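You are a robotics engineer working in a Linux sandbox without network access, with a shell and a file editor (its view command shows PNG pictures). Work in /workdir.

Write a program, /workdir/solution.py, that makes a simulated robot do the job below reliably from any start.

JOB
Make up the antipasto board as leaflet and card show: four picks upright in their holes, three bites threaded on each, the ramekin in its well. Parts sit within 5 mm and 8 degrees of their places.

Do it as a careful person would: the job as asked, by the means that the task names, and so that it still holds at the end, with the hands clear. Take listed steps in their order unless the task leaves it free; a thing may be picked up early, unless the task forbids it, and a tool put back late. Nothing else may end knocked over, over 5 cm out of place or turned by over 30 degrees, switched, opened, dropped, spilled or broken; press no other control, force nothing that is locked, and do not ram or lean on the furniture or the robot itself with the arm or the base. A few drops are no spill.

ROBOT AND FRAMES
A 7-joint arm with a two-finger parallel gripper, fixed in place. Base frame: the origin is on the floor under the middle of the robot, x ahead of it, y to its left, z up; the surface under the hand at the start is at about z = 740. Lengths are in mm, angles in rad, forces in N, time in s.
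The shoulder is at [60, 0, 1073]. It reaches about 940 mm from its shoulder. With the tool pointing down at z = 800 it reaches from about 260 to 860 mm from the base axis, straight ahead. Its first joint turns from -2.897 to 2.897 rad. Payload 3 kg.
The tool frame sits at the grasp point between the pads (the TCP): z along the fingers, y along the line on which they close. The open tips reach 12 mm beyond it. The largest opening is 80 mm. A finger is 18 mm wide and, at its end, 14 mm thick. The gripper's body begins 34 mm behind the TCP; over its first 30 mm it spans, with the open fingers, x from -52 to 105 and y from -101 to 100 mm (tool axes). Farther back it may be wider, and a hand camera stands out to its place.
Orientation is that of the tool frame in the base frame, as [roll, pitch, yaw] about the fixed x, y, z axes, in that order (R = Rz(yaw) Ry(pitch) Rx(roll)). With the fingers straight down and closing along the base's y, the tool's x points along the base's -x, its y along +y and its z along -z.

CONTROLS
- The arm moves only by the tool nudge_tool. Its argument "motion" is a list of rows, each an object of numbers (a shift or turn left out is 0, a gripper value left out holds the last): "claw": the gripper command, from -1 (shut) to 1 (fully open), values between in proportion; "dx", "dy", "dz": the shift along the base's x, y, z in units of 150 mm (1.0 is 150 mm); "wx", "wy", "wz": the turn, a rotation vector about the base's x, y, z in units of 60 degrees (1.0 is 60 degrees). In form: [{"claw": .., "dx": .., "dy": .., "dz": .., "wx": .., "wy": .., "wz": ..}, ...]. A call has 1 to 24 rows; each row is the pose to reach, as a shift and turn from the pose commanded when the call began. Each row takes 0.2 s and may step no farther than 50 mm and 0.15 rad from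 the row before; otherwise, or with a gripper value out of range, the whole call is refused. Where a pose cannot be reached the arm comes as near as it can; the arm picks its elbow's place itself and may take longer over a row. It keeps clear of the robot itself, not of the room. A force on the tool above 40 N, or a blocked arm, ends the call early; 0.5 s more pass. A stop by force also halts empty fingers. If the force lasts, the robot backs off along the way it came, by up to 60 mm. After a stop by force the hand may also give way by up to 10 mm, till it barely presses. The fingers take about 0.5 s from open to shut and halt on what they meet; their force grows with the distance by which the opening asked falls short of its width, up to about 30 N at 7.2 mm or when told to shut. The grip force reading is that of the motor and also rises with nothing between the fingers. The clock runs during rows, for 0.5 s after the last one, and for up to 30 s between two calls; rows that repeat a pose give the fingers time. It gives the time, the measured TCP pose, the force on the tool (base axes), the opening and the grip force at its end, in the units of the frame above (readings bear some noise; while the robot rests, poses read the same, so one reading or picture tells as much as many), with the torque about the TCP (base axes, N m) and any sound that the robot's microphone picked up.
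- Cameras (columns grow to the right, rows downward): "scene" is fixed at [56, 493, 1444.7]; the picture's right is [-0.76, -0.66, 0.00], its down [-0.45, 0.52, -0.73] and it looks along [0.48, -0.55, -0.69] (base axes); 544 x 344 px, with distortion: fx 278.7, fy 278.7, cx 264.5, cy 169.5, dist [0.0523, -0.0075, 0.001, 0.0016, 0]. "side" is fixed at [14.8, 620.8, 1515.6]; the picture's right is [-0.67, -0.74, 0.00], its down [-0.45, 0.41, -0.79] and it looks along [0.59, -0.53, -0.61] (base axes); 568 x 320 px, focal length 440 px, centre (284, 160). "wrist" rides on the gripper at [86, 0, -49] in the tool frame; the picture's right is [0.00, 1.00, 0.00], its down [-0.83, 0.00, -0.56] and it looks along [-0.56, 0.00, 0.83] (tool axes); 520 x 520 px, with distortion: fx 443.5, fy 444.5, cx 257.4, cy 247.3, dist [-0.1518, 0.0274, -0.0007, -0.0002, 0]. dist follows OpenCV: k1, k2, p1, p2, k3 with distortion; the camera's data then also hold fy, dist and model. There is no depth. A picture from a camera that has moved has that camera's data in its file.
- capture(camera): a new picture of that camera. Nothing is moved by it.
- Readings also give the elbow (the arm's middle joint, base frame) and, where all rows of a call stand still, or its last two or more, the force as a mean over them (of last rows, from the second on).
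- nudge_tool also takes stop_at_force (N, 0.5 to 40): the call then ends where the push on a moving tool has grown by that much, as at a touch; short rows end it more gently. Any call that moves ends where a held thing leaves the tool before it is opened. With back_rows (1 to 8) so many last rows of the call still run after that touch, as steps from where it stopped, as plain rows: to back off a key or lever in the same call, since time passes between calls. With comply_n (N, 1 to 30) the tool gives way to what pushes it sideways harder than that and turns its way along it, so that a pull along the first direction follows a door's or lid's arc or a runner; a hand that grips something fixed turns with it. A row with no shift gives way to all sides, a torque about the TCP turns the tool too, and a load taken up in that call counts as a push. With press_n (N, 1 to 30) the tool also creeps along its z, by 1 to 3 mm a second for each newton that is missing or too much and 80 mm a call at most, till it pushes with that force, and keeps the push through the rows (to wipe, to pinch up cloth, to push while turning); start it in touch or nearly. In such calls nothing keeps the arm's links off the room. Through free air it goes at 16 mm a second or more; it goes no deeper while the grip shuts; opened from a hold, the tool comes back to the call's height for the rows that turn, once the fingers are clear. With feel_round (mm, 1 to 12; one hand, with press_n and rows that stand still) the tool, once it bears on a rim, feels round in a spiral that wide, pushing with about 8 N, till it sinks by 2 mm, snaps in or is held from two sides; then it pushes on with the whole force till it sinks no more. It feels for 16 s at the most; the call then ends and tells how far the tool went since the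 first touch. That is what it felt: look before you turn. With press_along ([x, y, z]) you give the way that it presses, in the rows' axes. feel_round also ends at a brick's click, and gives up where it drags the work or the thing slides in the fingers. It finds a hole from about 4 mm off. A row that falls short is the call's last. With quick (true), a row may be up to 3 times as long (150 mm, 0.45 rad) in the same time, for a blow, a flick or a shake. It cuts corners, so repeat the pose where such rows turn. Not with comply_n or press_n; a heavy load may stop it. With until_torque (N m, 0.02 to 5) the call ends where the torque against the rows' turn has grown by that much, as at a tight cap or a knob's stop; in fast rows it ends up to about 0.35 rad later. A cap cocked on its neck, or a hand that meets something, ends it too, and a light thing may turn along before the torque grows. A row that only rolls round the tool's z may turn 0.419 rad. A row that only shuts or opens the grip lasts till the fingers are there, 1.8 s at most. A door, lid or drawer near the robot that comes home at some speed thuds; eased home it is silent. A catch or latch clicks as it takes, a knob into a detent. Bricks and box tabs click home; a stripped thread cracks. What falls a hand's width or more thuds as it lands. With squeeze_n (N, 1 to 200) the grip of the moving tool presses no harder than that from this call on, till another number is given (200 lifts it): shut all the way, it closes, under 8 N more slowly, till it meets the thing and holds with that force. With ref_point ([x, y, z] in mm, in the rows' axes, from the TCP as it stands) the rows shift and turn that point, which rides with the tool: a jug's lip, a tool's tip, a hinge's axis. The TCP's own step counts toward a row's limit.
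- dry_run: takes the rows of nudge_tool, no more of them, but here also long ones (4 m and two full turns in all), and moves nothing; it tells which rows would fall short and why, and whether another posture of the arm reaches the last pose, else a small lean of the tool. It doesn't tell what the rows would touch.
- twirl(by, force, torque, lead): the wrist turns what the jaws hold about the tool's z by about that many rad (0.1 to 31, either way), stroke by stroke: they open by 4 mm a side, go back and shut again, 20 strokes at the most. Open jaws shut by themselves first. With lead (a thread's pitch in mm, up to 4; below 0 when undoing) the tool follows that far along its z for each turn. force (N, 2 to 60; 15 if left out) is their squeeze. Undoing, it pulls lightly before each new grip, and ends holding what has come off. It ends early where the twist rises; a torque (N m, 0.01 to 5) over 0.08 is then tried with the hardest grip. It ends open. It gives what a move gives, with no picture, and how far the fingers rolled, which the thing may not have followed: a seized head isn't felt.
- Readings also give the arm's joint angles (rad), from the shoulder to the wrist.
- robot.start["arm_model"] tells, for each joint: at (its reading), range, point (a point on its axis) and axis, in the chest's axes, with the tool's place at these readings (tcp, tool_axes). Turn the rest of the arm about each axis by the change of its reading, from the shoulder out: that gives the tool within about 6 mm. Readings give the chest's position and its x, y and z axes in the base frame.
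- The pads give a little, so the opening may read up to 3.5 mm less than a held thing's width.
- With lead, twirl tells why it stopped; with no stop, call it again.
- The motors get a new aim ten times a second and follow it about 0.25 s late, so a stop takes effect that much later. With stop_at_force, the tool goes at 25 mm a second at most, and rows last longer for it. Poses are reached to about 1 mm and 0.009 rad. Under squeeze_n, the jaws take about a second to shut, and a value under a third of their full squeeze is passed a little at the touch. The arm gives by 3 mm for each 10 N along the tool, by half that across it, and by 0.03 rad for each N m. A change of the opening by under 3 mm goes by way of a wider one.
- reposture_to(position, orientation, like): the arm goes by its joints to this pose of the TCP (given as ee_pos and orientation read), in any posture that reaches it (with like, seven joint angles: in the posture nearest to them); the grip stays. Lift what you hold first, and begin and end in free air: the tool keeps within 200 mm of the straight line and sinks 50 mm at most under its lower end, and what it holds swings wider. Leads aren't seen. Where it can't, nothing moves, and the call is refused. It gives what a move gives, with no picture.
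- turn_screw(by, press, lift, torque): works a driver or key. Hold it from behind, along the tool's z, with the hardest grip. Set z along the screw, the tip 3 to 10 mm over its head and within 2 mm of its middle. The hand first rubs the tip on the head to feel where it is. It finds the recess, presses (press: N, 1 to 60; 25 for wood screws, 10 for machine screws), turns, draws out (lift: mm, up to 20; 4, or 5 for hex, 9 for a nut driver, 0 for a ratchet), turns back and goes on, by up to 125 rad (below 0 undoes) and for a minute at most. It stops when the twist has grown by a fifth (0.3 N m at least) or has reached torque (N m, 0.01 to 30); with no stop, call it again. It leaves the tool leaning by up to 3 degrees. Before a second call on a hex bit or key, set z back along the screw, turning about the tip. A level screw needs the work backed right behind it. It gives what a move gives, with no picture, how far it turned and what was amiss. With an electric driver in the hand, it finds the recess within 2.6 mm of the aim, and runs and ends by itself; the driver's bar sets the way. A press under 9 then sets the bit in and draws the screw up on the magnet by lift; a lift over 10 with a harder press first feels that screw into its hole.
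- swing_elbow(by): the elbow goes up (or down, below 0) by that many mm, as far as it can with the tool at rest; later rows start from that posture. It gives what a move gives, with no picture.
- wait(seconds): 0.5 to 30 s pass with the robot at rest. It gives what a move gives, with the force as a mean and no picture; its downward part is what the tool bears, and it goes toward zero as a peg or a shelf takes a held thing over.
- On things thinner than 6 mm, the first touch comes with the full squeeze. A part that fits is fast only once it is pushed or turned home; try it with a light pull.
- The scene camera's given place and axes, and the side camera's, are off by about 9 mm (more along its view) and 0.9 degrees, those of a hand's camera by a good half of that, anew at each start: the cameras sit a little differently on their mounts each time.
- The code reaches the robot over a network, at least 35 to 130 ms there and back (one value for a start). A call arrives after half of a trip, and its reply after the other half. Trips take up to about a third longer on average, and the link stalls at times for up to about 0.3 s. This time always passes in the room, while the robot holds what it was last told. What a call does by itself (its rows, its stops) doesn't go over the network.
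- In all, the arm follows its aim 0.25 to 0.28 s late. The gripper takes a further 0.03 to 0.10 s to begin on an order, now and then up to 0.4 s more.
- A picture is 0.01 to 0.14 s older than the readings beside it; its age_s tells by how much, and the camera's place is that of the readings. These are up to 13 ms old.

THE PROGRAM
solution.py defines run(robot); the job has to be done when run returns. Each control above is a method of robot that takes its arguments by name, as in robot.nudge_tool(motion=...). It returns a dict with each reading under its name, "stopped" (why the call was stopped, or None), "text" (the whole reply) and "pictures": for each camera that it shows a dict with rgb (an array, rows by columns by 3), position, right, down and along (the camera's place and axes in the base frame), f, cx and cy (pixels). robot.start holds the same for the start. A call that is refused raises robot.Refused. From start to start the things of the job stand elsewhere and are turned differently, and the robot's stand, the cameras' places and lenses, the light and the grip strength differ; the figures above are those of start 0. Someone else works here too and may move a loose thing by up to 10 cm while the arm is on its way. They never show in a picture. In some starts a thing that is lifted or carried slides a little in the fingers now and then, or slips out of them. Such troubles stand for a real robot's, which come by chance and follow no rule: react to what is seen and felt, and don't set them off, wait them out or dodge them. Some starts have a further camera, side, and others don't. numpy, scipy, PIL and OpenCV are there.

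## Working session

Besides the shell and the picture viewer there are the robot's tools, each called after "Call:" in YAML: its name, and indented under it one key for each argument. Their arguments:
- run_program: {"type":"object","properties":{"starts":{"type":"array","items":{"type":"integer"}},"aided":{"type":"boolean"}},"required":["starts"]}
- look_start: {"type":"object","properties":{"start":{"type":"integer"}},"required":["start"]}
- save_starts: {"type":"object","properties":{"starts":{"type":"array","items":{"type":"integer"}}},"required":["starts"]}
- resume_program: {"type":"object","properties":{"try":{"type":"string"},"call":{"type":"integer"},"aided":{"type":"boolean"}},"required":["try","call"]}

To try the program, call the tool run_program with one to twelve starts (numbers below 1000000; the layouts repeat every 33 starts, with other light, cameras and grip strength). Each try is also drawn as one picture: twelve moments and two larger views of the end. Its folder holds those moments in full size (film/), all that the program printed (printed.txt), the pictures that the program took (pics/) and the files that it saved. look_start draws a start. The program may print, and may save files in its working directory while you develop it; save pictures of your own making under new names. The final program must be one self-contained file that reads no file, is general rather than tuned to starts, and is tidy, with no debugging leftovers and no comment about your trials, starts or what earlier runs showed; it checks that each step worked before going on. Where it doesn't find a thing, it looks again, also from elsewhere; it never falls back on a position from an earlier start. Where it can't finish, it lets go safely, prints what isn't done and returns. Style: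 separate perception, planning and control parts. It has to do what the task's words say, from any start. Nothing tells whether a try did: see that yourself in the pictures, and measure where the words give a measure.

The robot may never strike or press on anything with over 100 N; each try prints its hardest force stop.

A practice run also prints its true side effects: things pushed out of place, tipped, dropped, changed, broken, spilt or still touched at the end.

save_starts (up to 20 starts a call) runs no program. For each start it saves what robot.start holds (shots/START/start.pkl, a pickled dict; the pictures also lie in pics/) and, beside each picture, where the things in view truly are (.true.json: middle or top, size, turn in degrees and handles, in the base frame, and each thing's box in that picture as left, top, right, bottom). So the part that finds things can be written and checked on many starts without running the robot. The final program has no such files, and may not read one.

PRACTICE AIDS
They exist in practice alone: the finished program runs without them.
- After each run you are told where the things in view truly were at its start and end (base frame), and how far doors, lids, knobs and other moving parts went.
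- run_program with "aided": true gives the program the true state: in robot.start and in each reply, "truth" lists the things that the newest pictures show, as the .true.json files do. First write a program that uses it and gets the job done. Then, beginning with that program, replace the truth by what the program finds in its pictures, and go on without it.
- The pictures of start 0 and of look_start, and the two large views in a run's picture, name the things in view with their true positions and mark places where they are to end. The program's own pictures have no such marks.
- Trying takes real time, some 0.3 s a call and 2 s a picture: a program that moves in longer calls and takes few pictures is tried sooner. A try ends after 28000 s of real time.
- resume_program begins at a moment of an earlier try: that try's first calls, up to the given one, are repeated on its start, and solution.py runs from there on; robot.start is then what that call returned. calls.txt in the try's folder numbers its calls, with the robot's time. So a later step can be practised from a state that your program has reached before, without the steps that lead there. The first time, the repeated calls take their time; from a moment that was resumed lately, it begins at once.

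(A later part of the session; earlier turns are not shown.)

```bash
cd /workdir && cat src/p2_plan.py
```

```text
# ======================================================================================
# Planning: reach, clearance, and the choice of views, grasps and routes
# ======================================================================================

SHOULDER = np.array([60.0, 0.0])
FINGERS_DOWN = np.diag([1.0, -1.0, -1.0, 1.0])
MIDDLE_TWIST = -0.785           # middle of the last joint's range
HEADINGS = np.arange(24) * np.pi / 12
UNUSABLE = 1e3                  # a cost from which on a choice is ruled out


def hand_pose(position, heading, tilt):
    """Tool pose with the camera's side toward `heading`; a positive tilt raises the camera."""
    return yawed(heading, position) @ make_pose(turn=(0, -tilt, 0)) @ FINGERS_DOWN


def polar(poses):
    """Tool poses as radius, bearing, height, wrist twist and lean (3): a space in which lines are good paths."""
    offset = poses[..., :2, 3] - SHOULDER
    bearing = np.arctan2(offset[..., 1], offset[..., 0])
    heading = np.arctan2(poses[..., 0, 1], -poses[..., 1, 1])
    twist = MIDDLE_TWIST + wrap(np.pi - heading + bearing - MIDDLE_TWIST)
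    level = Rotation.from_rotvec(heading[..., None] * UP).inv()
    lean = (level * Rotation.from_matrix(poses[..., :3, :3] @ FINGERS_DOWN[:3, :3])).as_rotvec()
    return np.concatenate([np.stack([norm(offset), bearing, poses[..., 2, 3], twist], axis=-1), lean], axis=-1)


def from_polar(coordinates):
    radius, bearing, z, twist, *lean = coordinates
    position = (*(SHOULDER + radius * np.array([np.cos(bearing), np.sin(bearing)])), z)
    return yawed(np.pi + bearing - twist, position) @ make_pose(turn=lean) @ FINGERS_DOWN


def leg(start, goal, step, turn=0.13):
    """Poses from one tool pose to another that speed up and slow down gently."""
    first, last = polar(start), polar(goal)
    change = last - first
    length = norm(change[:3] * (1, max(first[0], last[0]), 1))
    count = int(1.5 * max(length / step, (abs(change[1] - change[3]) + norm(change[4:])) / turn, abs(change[3]) / turn)) + 1
    times = np.arange(1, count + 1) / count
    return [from_polar(first + change * t * t * (3 - 2 * t)) for t in times]


class Kinematics:
    """The arm's chain, solved with the elbow up."""

    def __init__(self, start):
        model, chest = start["arm_model"], np.array(start["chest position"], float)
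        self.at = np.array(model["at"], float)
        self.points = np.array(model["point"], float) + chest
        self.axes = np.array(model["axis"], float) / norm(np.array(model["axis"], float))[:, None]
        self.tool = make_pose(model["tcp"] + chest, Rotation.from_matrix(np.transpose(model["tool_axes"])).as_rotvec())
        self.limits = np.array(model["range"], float)
        self.limits[3, 0], self.limits[5, 0] = 0.47, 0.05   # the stretched elbow and the wrist folded over

    def forward(self, joints):
        """Tool poses, and the points and directions of the joints' axes, for rows of joint angles."""
        chain = np.tile(np.eye(4), (len(joints), 1, 1))
        points, axes = [], []
        for point, axis, angles in zip(self.points, self.axes, (joints - self.at).T):
            points.append(chain[:, :3, :3] @ point + chain[:, :3, 3])
            axes.append(chain[:, :3, :3] @ axis)
            link = np.tile(np.eye(4), (len(joints), 1, 1))
            link[:, :3, :3] = Rotation.from_rotvec(angles[:, None] * axis).as_matrix()
            link[:, :3, 3] = point - link[:, :3, :3] @ point
            chain = chain @ link
        return chain @ self.tool, np.stack(points, axis=1), np.stack(axes, axis=1)

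    def joints_for(self, poses):
        """Joint angles for each pose, the points on their axes, and whether they reach it."""
        coordinates = polar(poses)
        joints = np.tile([0, 0.3, 0, 1.8, 0, 1.0, 0], (len(poses), 1))
        joints[:, 0], joints[:, 6] = coordinates[:, 1], coordinates[:, 3]
        moving = [0, 1, 3, 4, 5, 6]
        for _ in range(16):
            tools, points, axes = self.forward(joints)
            errors = np.hstack([(poses - tools)[:, :3, 3] / 400, turn_between(tools, poses)])
            slopes = np.concatenate([np.cross(axes, tools[:, None, :3, 3] - points) / 400, axes], axis=2)[:, moving]
            step = np.linalg.solve(slopes @ np.swapaxes(slopes, 1, 2) + 1e-3 * np.eye(6), slopes @ errors[..., None])[..., 0]
            joints[:, moving] += step / np.maximum(1, norm(step) / 0.6)[:, None]
            joints = np.clip(joints, *(self.limits + [-0.05, 0.05]).T)
        return joints, points, norm(errors) < 0.01

    def solve(self, poses):
        """For each pose: how far the joints stay from their limits (below 0 if out of reach), and the links' spheres."""
        joints, points, reached = self.joints_for(poses)
        margin = np.minimum(joints - self.limits[:, 0], self.limits[:, 1] - joints).min(axis=1)
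        wrist, forearm = points[:, 5], points[:, 3] - points[:, 5]
        flange_end = poses[:, :3, 3] - 207 * poses[:, :3, 2]
        links = np.stack([flange_end, flange_end - 50 * poses[:, :3, 2], wrist, wrist + 0.25 * forearm, wrist + 0.5 * forearm], axis=1)
        return np.where(reached, margin, -1.0), links


LINK_RADII = np.array([55.0, 55.0, 70.0, 65.0, 65.0])       # of the spheres that Kinematics.solve gives


def skin(boxes, spacing=17.0):
    """Points on the faces of boxes."""
    points = []
    for low, high in boxes:
        grid = np.array(list(product(*(np.linspace(a, b, int(np.ceil((b - a) / spacing)) + 1) for a, b in zip(low, high)))))
        points.append(grid[np.any(np.isclose(grid, low) | np.isclose(grid, high), axis=1)])
    return np.concatenate(points)


def box_distance(points, box):
    """Signed distance from points to a box given by its lowest and highest corner."""
    beyond = np.maximum(box[0] - points, points - box[1])
    return np.sqrt(np.square(np.maximum(beyond, 0)).sum(axis=-1)) + np.minimum(beyond.max(axis=-1), 0)


def tent_distance(points, size):
    """Signed distance, never too large, from points to a solid tent with a few mm to spare."""
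    ridge_x, ridge_z = size[1] * np.sin(PANEL_LEAN), size[1] * np.cos(PANEL_LEAN)
    x, y, z = np.abs(points[..., 0] - ridge_x), np.abs(points[..., 1]), points[..., 2] - ridge_z
    from_faces, from_ends = np.maximum(x * np.cos(PANEL_LEAN) + z * np.sin(PANEL_LEAN), z), y - size[0] / 2
    return np.hypot(np.maximum(from_faces, 0), np.maximum(from_ends, 0)) + np.minimum(np.maximum(from_faces, from_ends), 0) - 3


def top_box(size):
    """Box of a given size that hangs under the origin."""
    return np.array([(-size[0] / 2, -size[1] / 2, -size[2]), (size[0] / 2, size[1] / 2, 0)])


def balls_of(kind, pose):
    return np.column_stack([transform(pose, kind.balls[:, :3]), kind.balls[:, 3]])


BODY_SKIN = skin(HAND_BODY)


class Obstacles:
    """Everything on the table but one thing: the furniture as solids, the things as spheres."""

    def __init__(self, world, but=None):
        others = [t for t in world.things if t is not but and not (but and norm(t.position - but.position) < 10)]
        self.balls = np.concatenate([np.zeros((0, 4))] + [balls_of(t.kind, t.pose) for t in others + world.placed()])
        sockets = world.sockets + [t.position for t in world.things if stands_in_socket(t.kind, t.pose)]
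        blocks = [(make_pose((*place[:2], TABLE_Z + SOCKET_SIZE[2])), SOCKET_SIZE) for place in sockets]
        blocks += [(world.board, BOARD_SIZE), (world.prep, PREP_SIZE)]
        self.solids = [(inverse(pose), partial(box_distance, box=top_box(size))) for pose, size in blocks if pose is not None]
        self.solids += [(inverse(pose), partial(tent_distance, size=size)) for pose, size in world.panels]

    def from_solids(self, points, radii=0.0):
        """Least distance from each row of points, or of spheres round them, to the table and the furniture."""
        least = (points[..., 2] - radii).min(axis=1) - TABLE_Z
        middle = points.mean(axis=1)
        extent = (norm(points - middle[:, None]) + radii).max(axis=1)
        for to_local, distance in self.solids:
            near = distance(transform(to_local, middle)) < extent + 40
            if near.any():
                least[near] = np.minimum(least[near], (distance(transform(to_local, points[near])) - radii).min(axis=1))
        return least

    def from_all(self, points, radii=0.0):
        """The same for the furniture and the things."""
        from_balls = (norm(points[:, :, None] - self.balls[:, :3]) - self.balls[:, 3]).min(axis=2, initial=np.inf)
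        return np.minimum(self.from_solids(points, radii), (from_balls - radii).min(axis=1))

    def around(self, spots):
        """Free distance round spots on the table."""
        points = np.column_stack([spots[:, :2], np.full(len(spots), TABLE_Z + 5)])
        from_balls = (norm(points[:, None] - self.balls[:, :3]) - self.balls[:, 3]).min(axis=1, initial=np.inf)
        return np.min([distance(transform(to_local, points)) for to_local, distance in self.solids] + [from_balls], axis=0)

    def boxes_from_balls(self, poses, boxes):
        """Least distance from boxes that ride on the tool to the spheres."""
        balls = self.balls[norm(self.balls[:, None, :3] - poses[:, :3, 3]).min(axis=1) < 220]
        local = transform(inverse(poses), balls[:, :3])
        return np.min([(box_distance(local, box) - balls[:, 3]).min(axis=1, initial=np.inf) for box in boxes], axis=0)

    def clearances(self, poses, opening, links):
        """For tool poses: room from fingers to furniture, fingers to things, and the rest of the arm to either."""
        fingers = finger_boxes(opening)
        body = np.min([self.from_solids(transform(poses, BODY_SKIN)), self.boxes_from_balls(poses, HAND_BODY),
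                       self.from_all(links, LINK_RADII)], axis=0)
        return self.from_solids(transform(poses, skin(fingers, 10))), self.boxes_from_balls(poses, fingers), body


def shortage(room, least, ample):
    """Cost of having less room than is ample: 1 at the least, prohibitive below it."""
    return np.square(np.maximum(ample - room, 0) / (ample - least)) + UNUSABLE * (room < least)


def jaw_opening(kind):
    """Opening with which the fingers pass a thing."""
    return kind.width + 13.0


def grip_height(kind):
    """Where on its axis a thing is taken: a pick near its tip, the ramekin by its rim."""
    return {PICK: kind.height / 2 - 26, RAMEKIN: kind.height / 2 - 3}.get(kind, 0.0)


@dataclass(eq=False)
class Grasp:
    tool: np.ndarray
    thing: np.ndarray       # the thing's pose, with its z as it is to point in the end

    @property
    def held(self):
        """The thing's pose in the tool frame once the fingers have centred it."""
        held = inverse(self.tool) @ self.thing
        held[1, 3] = 0.0
        return held


PICK_TIP = PICK.height - HOLE_DEPTH     # height of a seated pick's tip over the board


def release_pose(slot, board, depth=26.0):
    """Where a thing is let go: in its seat, or, for a bite, threaded `depth` under the pick's tip."""
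    pose = slot.pose.copy()
    if slot.kind in BITES:
        pose[2, 3] = max(pose[2, 3], PICK_TIP - depth)
    return board @ pose


def search_ring(radius):
    """Level offsets round an aim, each across from the one before."""
    return [radius * np.array([np.cos(angle), np.sin(angle), 0]) for angle in np.array([0, 3, 1, 4, 2, 5]) * np.pi / 3]


class Planner:
    """Chooses tool poses and routes that the arm reaches with room to spare."""

    def __init__(self, kinematics, camera, world):
        self.kinematics, self.camera, self.world = kinematics, camera, world

    def cost(self, poses, opening, obstacles, rises=(0.0,), room=1.0):
        """Cost of the tool standing at each pose and at the given heights over it."""
        margin, links = self.kinematics.solve(poses)
        if max(rises) > 0:
            margin = np.minimum(margin, self.kinematics.solve(shifted(poses, max(rises) * UP))[0])
        cost = 3 * shortage(margin, 0.15, 0.5)
        worst = np.zeros(len(poses))
        for rise in rises:
            usable = cost + worst < UNUSABLE
            if usable.any():
                floor, beside, body = obstacles.clearances(shifted(poses[usable], rise * UP), opening, links[usable] + rise * UP)
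                tight = shortage(floor, 0.8 * room, 2 * room) + 4 * shortage(beside, room, 8 * room) + 4 * shortage(body, 3 * room, 12 * room)
                worst[usable] = np.maximum(worst[usable], tight)
        return cost + worst

    def view(self, target, distance, twist, opening, unlike=(), tilt=0.0, lowest=0.0):
        """Tool pose that has a free sight of a point, from another side than the earlier views; or None."""
        options = list(product(HEADINGS, (-0.4, -0.2, 0.0, 0.2, 0.4), (1.0, 1.3, 1.7)))
        poses = np.array([hand_pose(target, heading, lean) @ make_pose(-transform(self.camera.mount, stretch * distance * UP[None])[0])
                          for heading, lean, stretch in options])
        _, leans, stretches = np.transpose(options)
        sights = (poses @ self.camera.mount)[:, :3, 2]
        obstacles = Obstacles(self.world)
        cost = self.cost(poses, opening, obstacles, room=5.0) + UNUSABLE * (poses[:, 2, 3] < lowest)
        cost += 0.5 * np.abs(polar(poses)[:, 3] - twist) + 8 * (leans - tilt) ** 2 + 4 * (stretches - 1)
        cost += 10 * ramp(obstacles.from_all(target - sights[:, None] * np.arange(36, 140, 8)[:, None]), 14, 2)
        for view in unlike:
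            cost += 8 * ramp(np.arccos(np.clip(sights @ view.pose[:3, 2], -1, 1)), 0.7, 0.2)
        return poses[np.argmin(cost)] if cost.min() < UNUSABLE else None

    def placings(self, slot, held):
        """Tool poses at which a thing that is held like this could be let go, and their costs."""
        spins = HEADINGS[::6] if slot.kind.square else HEADINGS
        depths = (26.0, 17.0) if slot.kind in BITES else (0.0,)
        poses = np.array([release_pose(slot, self.world.board, depth) @ yawed(spin) for depth in depths for spin in spins]) @ inverse(held)
        cost = self.cost(poses, jaw_opening(slot.kind), Obstacles(self.world), (2.0, 20.0, 45.0))
        return poses, cost + np.repeat([(depths[0] - depth) / 6 for depth in depths], len(spins)) + 0.25 * np.abs(polar(poses)[:, 3])

    def placing(self, slot, held):
        """The best of these poses, or None."""
        poses, cost = self.placings(slot, held)
        return poses[np.argmin(cost)] if cost.min() < UNUSABLE else None

    def parking(self, kind, grasp):
        """Tool pose that sets the held thing down as it lay, on the roomiest spot of the table; or None."""
        obstacles = Obstacles(self.world)
        height = TABLE_Z + grasp.thing[2, 3] - self.world.support_z(grasp.thing[:3, 3])
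        spots = np.array([(*(SHOULDER + r * np.array([np.cos(a), np.sin(a)])), height)
                          for r, a in product(np.arange(400, 620, 30), np.arange(-1.4, 1.7, 0.06))])
        inside = np.array([self.world.table_margin(spot) for spot in spots])
        cost = shortage(np.minimum(obstacles.around(spots), inside - 20), 25, 130) + norm(spots - self.world.board[:3, 3]) / 2000
        moves = np.array([yawed(yaw, spot) @ make_pose(-grasp.thing[:3, 3]) for spot, yaw in product(spots[np.argsort(cost)[:4]], HEADINGS)])
        balls = balls_of(kind, grasp.thing)
        room = np.array([np.min(obstacles.around(points) - balls[:, 3]) for points in transform(moves, balls[:, :3])])
        poses = moves @ grasp.tool
        cost = self.cost(poses, jaw_opening(kind), obstacles, (2.0, 40.0)) + np.abs(polar(poses)[:, 3]) + 5 * shortage(room, 5, 100)
        return poses[np.argmin(cost)] if cost.min() < UNUSABLE else None

    def grasps_round(self, thing, heights, spins, tilts, rolls, farthest):
        """Grasps at heights on a thing's axis, drawn back (by `farthest` at most) to keep the fingers over
        the surface. Each comes with its tilt and a cost."""
        kind = thing.kind
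        floor = self.world.support_z(thing.position) + {PICK: 1.0, RAMEKIN: 2.0 + WELL_DEPTH}.get(kind, 2.0)
        base = thing.pose if kind.square else along_axis(thing.position, thing.pose[:3, 2])
        ways = [base] + [base @ make_pose(turn=(np.pi, 0, 0))] * int(kind in BITES and is_lying(base))
        tips = np.concatenate([box_corners(box) for box in finger_boxes(jaw_opening(kind))])
        options = []
        for way, height, spin, tilt, roll in product(ways, heights, spins, np.radians(tilts), np.radians(rolls)):
            tool = way @ hand_pose(height * UP, spin, tilt) @ make_pose(turn=(roll, 0, 0))
            if tool[2, 2] < -0.55 and abs(tool[2, 1]) < 0.55:
                least = max(2.0, (floor - transform(tool, tips)[:, 2].min()) / -tool[2, 2])
                cost = 3 * tilt_of(tool) ** 2 + 2 * tilt ** 2 + 6 * tool[2, 1] ** 2
                options += [(Grasp(tool @ make_pose(-back * UP), way), tilt, cost + 0.25 * back)
                            for back in (least, least + 3.5) if back < farthest and (back == least or back < 9.5)]
        return options

    def rate_grasps(self, thing, options, twist, room=1.0):
        poses, cost = np.array([grasp.tool for grasp, _, _ in options]), np.array([cost for _, _, cost in options])
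        cost += 0.25 * np.abs(polar(poses)[:, 3] - twist) + sum(6 * (norm(turn_between(old, poses)) < 0.3) for old in thing.tried)
        return cost + self.cost(poses, jaw_opening(thing.kind), Obstacles(self.world, but=thing), (0.0, 12.0, 40.0), room)

    def grasp(self, thing, slot, twist):
        """The grasp that suits both where a thing lies and its slot, or None."""
        spins = HEADINGS[::6] if thing.kind.square else HEADINGS
        tilts = (-60, -50, -40, -30, -22, -15, -8, 0, 10, 20, 30, 40, 50, 60, 70, 80, 90)
        farthest = 15.0 if thing.kind is PICK and is_lying(thing.pose) else 9.5
        options = self.grasps_round(thing, [grip_height(thing.kind)], spins, tilts, [0], farthest)
        if not options:
            return None
        cost, tilts = self.rate_grasps(thing, options, twist), np.array([tilt for _, tilt, _ in options])
        total = np.full(len(options), np.inf)
        for index in np.argsort(cost):
            if cost[index] < min(total.min(), UNUSABLE) and np.all(np.isinf(total[tilts == tilts[index]])):
                total[index] = cost[index] + self.placings(slot, options[index][0].held)[1].min()
        return options[np.argmin(total)][0] if total.min() < UNUSABLE else None

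    def makeshift_grasp(self, thing, twist):
        """Any grasp that gets a thing out of a tight spot, to be set down elsewhere; or None."""
        kind = thing.kind
        heights = np.arange(-18, 55, 12) if kind is PICK else [grip_height(kind)]
        rolls = (-20, -10, 0, 10, 20) if kind in BITES else [0]
        options = self.grasps_round(thing, heights, np.arange(48) * np.pi / 24, range(-90, 100, 10), rolls, 9.5 if kind is RAMEKIN else 16.0)
        if not options or stands_in_socket(kind, thing.pose):
            return None
        cost = self.rate_grasps(thing, options, twist, 0.7)
        return options[np.argmin(cost)][0] if cost.min() < UNUSABLE else None

    def route(self, start, goal, opening, load=None):
        """Corners of a free route between two tool poses. `load` is the held thing's kind and pose in the tool."""
        obstacles = Obstacles(self.world)
        best = (-np.inf, None)
        for corners in self.route_options(start, goal, keep_lean=load is not None):
            poses = np.array([start] + [pose for a, b in zip([start] + corners, corners) for pose in leg(a, b, 30.0, 0.25)])
            margin, links = self.kinematics.solve(poses)
            room = np.min(obstacles.clearances(poses, opening, links), axis=0)
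            if load:
                balls = balls_of(*load)
                room = np.minimum(room, obstacles.from_all(transform(poses, balls[:, :3]), balls[:, 3]))
            from_ends = [room[i] + 0.25 * norm(poses[:, :3, 3] - poses[i, :3, 3]) for i in (0, -1)]
            spare = np.min(room - np.minimum(25.0, np.minimum(*from_ends)))
            if margin.min() >= min(0.1, margin[0]) and spare > best[0]:
                best = (spare, corners)
            if best[0] > -3:
                break
        return best[1] if best[0] > -18 else None

    @staticmethod
    def route_options(start, goal, keep_lean):
        """Routes from the most direct to the highest, the higher ones also drawn in toward the robot."""
        yield [goal]
        top = max(start[2, 3], goal[2, 3])
        for z, reach in product(sorted({top, top + 45, max(top, 1010), max(top, 1090)}), (np.inf, 620, 480)):
            corners = []
            for end in (start, goal):
                place = polar(end)
                if place[0] > reach and not keep_lean:
                    place[4:] = 0
                place[0], place[2] = min(place[0], reach), z
                corners.append(from_polar(place))
            yield corners + [goal]
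```

```bash
cd /workdir && sed -n 1,330p src/p1_percep.py
```

```text
# ======================================================================================
# Perception: finding things in the wrist camera's pictures and measuring their poses
# ======================================================================================

LOCKED = 1e-4       # spread of a pose parameter that a fit may not change
EDGE_SPREAD = 0.35  # pixels by which an outline may seem shifted outward or inward


class Camera:
    """The wrist camera: its lens, its white balance and its mount on the tool."""

    def __init__(self, picture, tool):
        self.focal = np.array([picture["f"], picture.get("fy", picture["f"])], float)
        self.centre = np.array([picture["cx"], picture["cy"]], float)
        self.dist = np.array(picture.get("dist", np.zeros(5)), float)
        axes = np.column_stack([picture["right"], picture["down"], picture["along"]])
        self.mount = inverse(tool) @ make_pose(picture["position"], Rotation.from_matrix(axes).as_rotvec())
        self.slack = 6.0    # how far the mount may be off
        self.gain = grey_balance(picture["rgb"])
        rows, columns = np.indices(picture["rgb"].shape[:2])
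        matrix = np.array([[self.focal[0], 0, self.centre[0]], [0, self.focal[1], self.centre[1]], [0, 0, 1]])
        pixels = np.dstack([columns, rows]).reshape(-1, 1, 2).astype(float)
        flat = cv2.undistortPointsIter(pixels, matrix, self.dist, None, None, (cv2.TERM_CRITERIA_COUNT, 15, 0))
        self.rays = np.dstack([flat.reshape(*rows.shape, 2), np.ones(rows.shape)]).astype(np.float32)

    def project(self, points):
        """Pixels of points in the camera's frame. Points behind it land far outside the picture."""
        depth = np.maximum(points[..., 2], 1e-3)
        x, y = np.clip(points[..., 0] / depth, -4, 4), np.clip(points[..., 1] / depth, -4, 4)
        k1, k2, p1, p2, k3 = self.dist
        r2 = x * x + y * y
        radial = 1 + r2 * (k1 + r2 * (k2 + r2 * k3))
        bent = (x * radial + 2 * p1 * x * y + p2 * (r2 + 2 * x * x), y * radial + 2 * p2 * x * y + p1 * (r2 + 2 * y * y))
        return np.stack(bent, axis=-1) * self.focal + self.centre


class View:
    """One picture, white-balanced, with the tool pose at which it was taken."""

    def __init__(self, camera, rgb, tool, opening):
        self.camera, self.tool = camera, tool
        self.rgb = cv2.GaussianBlur((rgb * camera.gain).astype(np.float32), (0, 0), 0.6)
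        self.free = np.ones(rgb.shape[:2], bool)
        self.free[:3] = self.free[-3:] = self.free[:, :3] = self.free[:, -3:] = False
        for box in finger_boxes(opening):
            self.free &= ~self.cover(transform(tool, box_corners(box + [[-camera.slack], [camera.slack]])))

    @property
    def pose(self):
        return self.tool @ self.camera.mount

    def project(self, points):
        return self.camera.project(transform(inverse(self.pose), points))

    def ray(self, pixel):
        """Unit vector, in base axes, through a pixel."""
        local = cv2.getRectSubPix(self.camera.rays, (1, 1), (float(pixel[0]), float(pixel[1])))[0, 0]
        return self.pose[:3, :3] @ local / norm(local)

    def at_height(self, pixel, z):
        ray, eye = self.ray(pixel), self.pose[:3, 3]
        return eye + ray * (z - eye[2]) / min(ray[2], -0.05)

    def scale_at(self, point):
        """Pixels for each mm at a point."""
        return self.camera.focal[0] / norm(point - self.pose[:3, 3])

    def sample(self, image, pixels):
        """Bilinear samples of an image at a two-dimensional array of pixels."""
        return cv2.remap(image, pixels.astype(np.float32), None, cv2.INTER_LINEAR, borderMode=cv2.BORDER_REPLICATE)

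    def shows(self, pixels):
        """Which of the pixels lie in the picture and beside the fingers."""
        index = np.clip(np.round(pixels).astype(int), 0, np.array(self.free.shape[::-1]) - 1)
        return self.free[index[..., 1], index[..., 0]]

    def cover(self, points):
        """Mask of the pixels that the convex body of these points covers."""
        mask = np.zeros(self.rgb.shape[:2], np.uint8)
        _, pixels, _ = outline(self, points, 6.0)
        if len(pixels) > 2:
            cv2.fillPoly(mask, [np.round(pixels).astype(np.int32)], 1)
        return mask > 0


# ---- colours

def chroma(rgb):
    """Log ratios of red and of blue to green; shadows hardly change them."""
    logs = np.log(rgb + 2.0)
    return logs[..., 0] - logs[..., 1], logs[..., 2] - logs[..., 1]


def grey_balance(rgb):
    """Channel gains that make the table, the commonest dull colour in the picture, grey."""
    ratios = np.stack(chroma(cv2.GaussianBlur(rgb, (0, 0), 1.5)[: 2 * len(rgb) // 3: 3, ::3]), axis=-1).reshape(-1, 2)
    cast = np.zeros(2)
    for width in (0.12, 0.08, 0.05, 0.03, 0.03):
        weights = np.exp(-0.5 * (norm(ratios - cast) / width) ** 2) + 1e-12
        cast = weights @ ratios / weights.sum()
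    return np.exp([-cast[0], 0.0, -cast[1]])


def ramp(values, zero, one):
    return np.clip((values - zero) / (one - zero), 0, 1)


def likeness(colour, rgb):
    """How much, from 0 to 1, white-balanced pixels look like a named colour."""
    red, blue = chroma(rgb)
    warmth = red / np.maximum(-blue, 0.05)
    if colour == "green":
        return ramp(-blue, 0.25, 0.55) * ramp(warmth, 0.06, -0.04)
    if colour == "yellow":
        return ramp(-blue, 0.3, 0.6) * ramp(warmth, -0.02, 0.08) * ramp(warmth, 0.38, 0.28)
    if colour == "wood":
        return ramp(-blue, 0.18, 0.36) * ramp(warmth, 0.12, 0.3) * ramp(warmth, 1.5, 1.0)
    if colour == "red":
        return ramp(red, 0.16, 0.38) * ramp(warmth, 1.1, 1.7) * ramp(blue, 0.15, 0.0)
    if colour == "blue":
        return ramp(-red, 0.06, 0.18) * ramp(blue, 0.02, 0.1)
    return ramp(np.abs(red - 0.03), 0.24, 0.12) * ramp(np.abs(blue + 0.1), 0.36, 0.2)


def edge_gate(colour, inside, outside):
    """How well the colours on both sides of a step suit the outline of a patch."""
    darker = (outside.sum(-1) - inside.sum(-1)) / (outside.sum(-1) + inside.sum(-1) + 15)
    if colour == "hole":
        return ramp(darker, 0.02, 0.12)
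    if colour == "rim":
        return likeness("wood", outside) * ramp(darker, -0.1, 0.08)
    if colour == "white":
        alike = ramp(darker, -0.06, 0.0) * ramp(chroma(outside)[1] - chroma(inside)[1], 0.07, 0.02)
        return likeness(colour, inside) * (1 - 0.8 * likeness(colour, outside) * alike)
    return likeness(colour, inside) * (1 - 0.75 * likeness(colour, outside))


# ---- fitting a shape to the edges in pictures

def outline(view, points, spacing):
    """Points evenly spaced round the silhouette of a convex body, their pixels and outward normals."""
    local = transform(inverse(view.pose), points)
    points, local = points[local[:, 2] > 5], local[local[:, 2] > 5]
    if len(points) < 3:
        return np.zeros((0, 3)), np.zeros((0, 2)), np.zeros((0, 2))
    flat = local[:, :2] / local[:, 2:] * view.camera.focal
    ring = cv2.convexHull(flat.astype(np.float32), returnPoints=False).ravel()
    ring = np.append(ring, ring[0])
    run = np.append(0, np.cumsum(norm(np.diff(flat[ring], axis=0))))
    marks = np.linspace(0, run[-1], int(np.clip(run[-1] / spacing, 12, 600)), endpoint=False)
    spots, ahead = (np.column_stack([np.interp(at, run, axis) for axis in points[ring].T]) for at in (marks, marks + 0.3))
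    pixels = view.project(spots)
    tangents = view.project(ahead) - pixels
    return spots, pixels, tangents[:, ::-1] * [1, -1] / (norm(tangents)[:, None] + 1e-9)


def trace(view, patches, pose, reach):
    """Looks across the patches' outlines for their edges, up to `reach` pixels to either side.

    Gives rows of: point on the thing (3), edge pixel (2), normal (2), strength and 1 for a hole's edge.
    """
    found = [np.zeros((0, 9))]
    offsets = np.arange(-reach - 2.5, reach + 2.6, 0.5)
    for patch in patches:
        points = transform(pose, patch.points)
        sight = view.pose[:3, 3] - points.mean(axis=0)
        if patch.facing and patch.facing * pose[:3, 2] @ sight < 0.3 * norm(sight):
            continue
        spots, pixels, normals = outline(view, points, 2.0 if patch.colour == "hole" else 4.0)
        seen = view.shows(pixels + 2 * normals) & view.shows(pixels - 2 * normals)
        if not seen.any():
            continue
        spots, pixels, normals = spots[seen], pixels[seen], normals[seen]
        across = pixels[:, None] + normals[:, None] * offsets[:, None]
        profile = view.sample(view.rgb, across)
        step = norm(profile[:, 7:-3] - profile[:, 3:-7]) / (norm(profile).mean(axis=1, keepdims=True) + 15)
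        gate = edge_gate(patch.colour, profile[:, :-10], profile[:, 10:]) * view.shows(across[:, 5:-5])
        nearness = np.exp(-0.5 * (offsets[5:-5] / (reach + 2)) ** 2)
        best = np.argmax(step * gate * nearness, axis=1).clip(1, step.shape[1] - 2)
        rows = np.arange(len(best))
        before, peak, after = (step[rows, best + i] for i in (-1, 0, 1))
        fine = np.clip((after - before) / np.maximum(4 * peak - 2 * before - 2 * after, 1e-6), -1, 1)
        edge = pixels + normals * (offsets[5:-5][best] + 0.5 * fine)[:, None]
        strength = gate[rows, best] * ramp(peak, 0.03, 0.14)
        found.append(np.column_stack([transform(inverse(pose), spots), edge, normals, strength, np.full(len(best), patch.facing != 0)]))
    return np.concatenate(found)


@dataclass(eq=False)
class Fit:
    pose: np.ndarray
    hits: float         # outline points that met their edge
    tried: int          # outline points that were in view

    @property
    def share(self):
        return self.hits / max(self.tried, 12)

    @property
    def merit(self):
        return self.hits - 0.4 * self.tried


def fit(views, patches, pose, spread, reaches=(9, 5, 3, 2), frame=None, mount_spread=None):
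    """Moves a shape until its outlines lie on the edges in the views.

    `spread` is the expected error of the pose along and about the axes of `frame` (the pose itself
    if left out). With `mount_spread` the camera's mount is corrected in the same fit. Blur makes
    bodies and holes look a little wider or narrower than they are, so that is fitted too.
    """
    camera = views[0].camera
    frame = pose if frame is None else frame
    in_frame, mount = inverse(frame) @ pose, camera.mount
    spread = np.array([*spread, *(mount_spread or ()), EDGE_SPREAD, 2 * EDGE_SPREAD], float)
    loose = np.flatnonzero(spread > LOCKED)
    change = np.zeros(len(spread))

    def pose_at(x):
        return frame @ make_pose(x[:3], x[3:6]) @ in_frame

    def mount_at(x):
        return mount @ make_pose(x[6:9], x[9:12]) if mount_spread else mount

    def misfit(x, edges):
        shape, eye = pose_at(x), mount_at(x)
        return np.concatenate([((camera.project(transform(inverse(view.tool @ eye) @ shape, e[:, :3])) - e[:, 3:5])
                                * e[:, 5:7]).sum(axis=1) + np.where(e[:, 8], x[-1], x[-2]) for view, e in zip(views, edges)])

    for reach in reaches:
        edges = [trace(view, patches, pose_at(change), reach) for view in views]
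        strength = np.concatenate(edges)[:, 7]
        errors = misfit(change, edges)
        slopes = np.column_stack([(misfit(change + 1e-4 * np.eye(len(spread))[i], edges) - errors) / 1e-4 for i in loose])
        step = np.zeros(len(loose))
        for scale in (reach, reach / 2, reach / 3, reach / 3):
            weighted = slopes.T * strength / (1 + ((errors + slopes @ step) / scale) ** 2) / (0.6 + reach / 4) ** 2
            prior = spread[loose] ** -2
            step = -np.linalg.solve(weighted @ slopes + np.diag(prior), weighted @ errors + prior * change[loose])
        change[loose] += step
        errors = errors + slopes @ step
        camera.mount = mount_at(change)
    return Fit(pose_at(change), float(strength @ np.exp(-0.5 * (errors / 1.2) ** 2)), len(errors))


# ---- the furniture: boards, leaflet and card

MAP_CELL, MAP_REACH = 4.0, 1100.0
MAP_POINTS = np.stack(np.meshgrid(np.arange(-300, MAP_REACH, MAP_CELL), np.arange(-MAP_REACH, MAP_REACH, MAP_CELL)), axis=-1)


def ground_map(views, z, feature):
    """The mean of a feature of the views on a level plane; 0 where no view shows it."""
    points = np.dstack([MAP_POINTS, np.full(MAP_POINTS.shape[:2], z)])
    total, weight = np.zeros((2,) + points.shape[:2], np.float32)
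    for view in views:
        pixels = view.project(points)
        central = view.shows(pixels) * np.exp(-(norm(pixels - view.camera.centre) / 150) ** 2) * (norm(MAP_POINTS) < MAP_REACH)
        total += central * view.sample(feature(view).astype(np.float32), pixels)
        weight += central
    return total / (weight + 1e-6)


def best_match(ground, areas, yaws, allowed=None):
    """Best place and yaw of a pattern of weighted rectangles (x0, x1, y0, y1, weight) on a map."""
    half = int(max(np.hypot(max(abs(a[0]), abs(a[1])), max(abs(a[2]), abs(a[3]))) for a in areas) / MAP_CELL) + 1
    grid_x, grid_y = np.meshgrid(*[np.arange(-half, half + 1) * MAP_CELL] * 2)
    best = (-np.inf, None, 0.0)
    for yaw in yaws:
        x, y = np.cos(yaw) * grid_x + np.sin(yaw) * grid_y, np.cos(yaw) * grid_y - np.sin(yaw) * grid_x
        masks = [((x >= x0) & (x < x1) & (y >= y0) & (y < y1), weight) for x0, x1, y0, y1, weight in areas]
        score = cv2.filter2D(ground, -1, sum(weight * mask / mask.sum() for mask, weight in masks).astype(np.float32))
        if allowed:
            score[~allowed(yaw)] = -np.inf
        cell = np.unravel_index(np.argmax(score), score.shape)
        best = max(best, (score[cell], MAP_POINTS[cell], yaw), key=lambda match: match[0])
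    return best


def level_spread(shift, yaw):
    return (shift, shift, LOCKED, LOCKED, LOCKED, yaw)


def find_slab(views, body, size):
    """Pose of the top of a board that lies on the table, or None."""
    top = TABLE_Z + size[2]
    ground = ground_map(views, top, lambda view: likeness(body.colour, view.rgb))
    x, y = size[:2] / 2
    areas = [(-x, x, -y, y, 1.0)] + [(*sides, -0.25) for sides in ((x + 12, x + 40, -y, y), (-x - 40, -x - 12, -y, y),
                                                                  (-x, x, y + 12, y + 40), (-x, x, -y - 40, -y - 12))]
    score, place, yaw = best_match(ground, areas, np.arange(0, np.pi, 0.07))
    if score < 0.5:
        return None
    return fit(views, [body], yawed(yaw, (*place, top)), level_spread(20, 0.1), (20, 12, 6, 3)).pose


def find_board(views):
    """Pose of the wooden board, turned so that its x points to the well, or None."""
    pose = find_slab(views, BOARD_BODY, BOARD_SIZE)
    if pose is None:
        return None
    ways = [pose, pose @ yawed(np.pi)]
    return max(ways, key=lambda way: sum(fit([view], BOARD_HOLES + [BOARD_WELL], way, level_spread(3, 0.01), (5, 3, 2)).hits
                                         for view in views))


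def greyness(rgb):
    return ramp(np.hypot(*chroma(rgb)), 0.11, 0.06)


def paperness(view):
    """High on paper, whose weakest channel outshines the table, and on the brown that is printed on it."""
    weakest = np.log(view.rgb.min(axis=2) + 5)
    grey = view.free & (greyness(view.rgb) > 0.9)
    level = np.percentile(weakest[grey], 60) if grey.sum() > 2000 else np.median(weakest)
    return np.maximum(np.clip(weakest - level, 0, 0.8), 0.4 * likeness("wood", view.rgb))


def table_goes_on(view, points):
    """Whether the view shows the table, or a board on it, at most of these points."""
    pixels = view.project(points)
    rgb = view.sample(view.rgb, pixels[None])[0]
    table = np.maximum(greyness(rgb), np.maximum(likeness("blue", rgb), likeness("wood", rgb) * (rgb[:, 0] > 70)))
    return np.mean(table[view.shows(pixels)] > 0.5) > 0.6 if view.shows(pixels).any() else False


def find_table(views):
    """Outline of the grey table top, joined to the robot's base."""
    grey = ndimage.binary_opening(ground_map(views, TABLE_Z, lambda view: greyness(view.rgb)) > 0.7, iterations=4)
```

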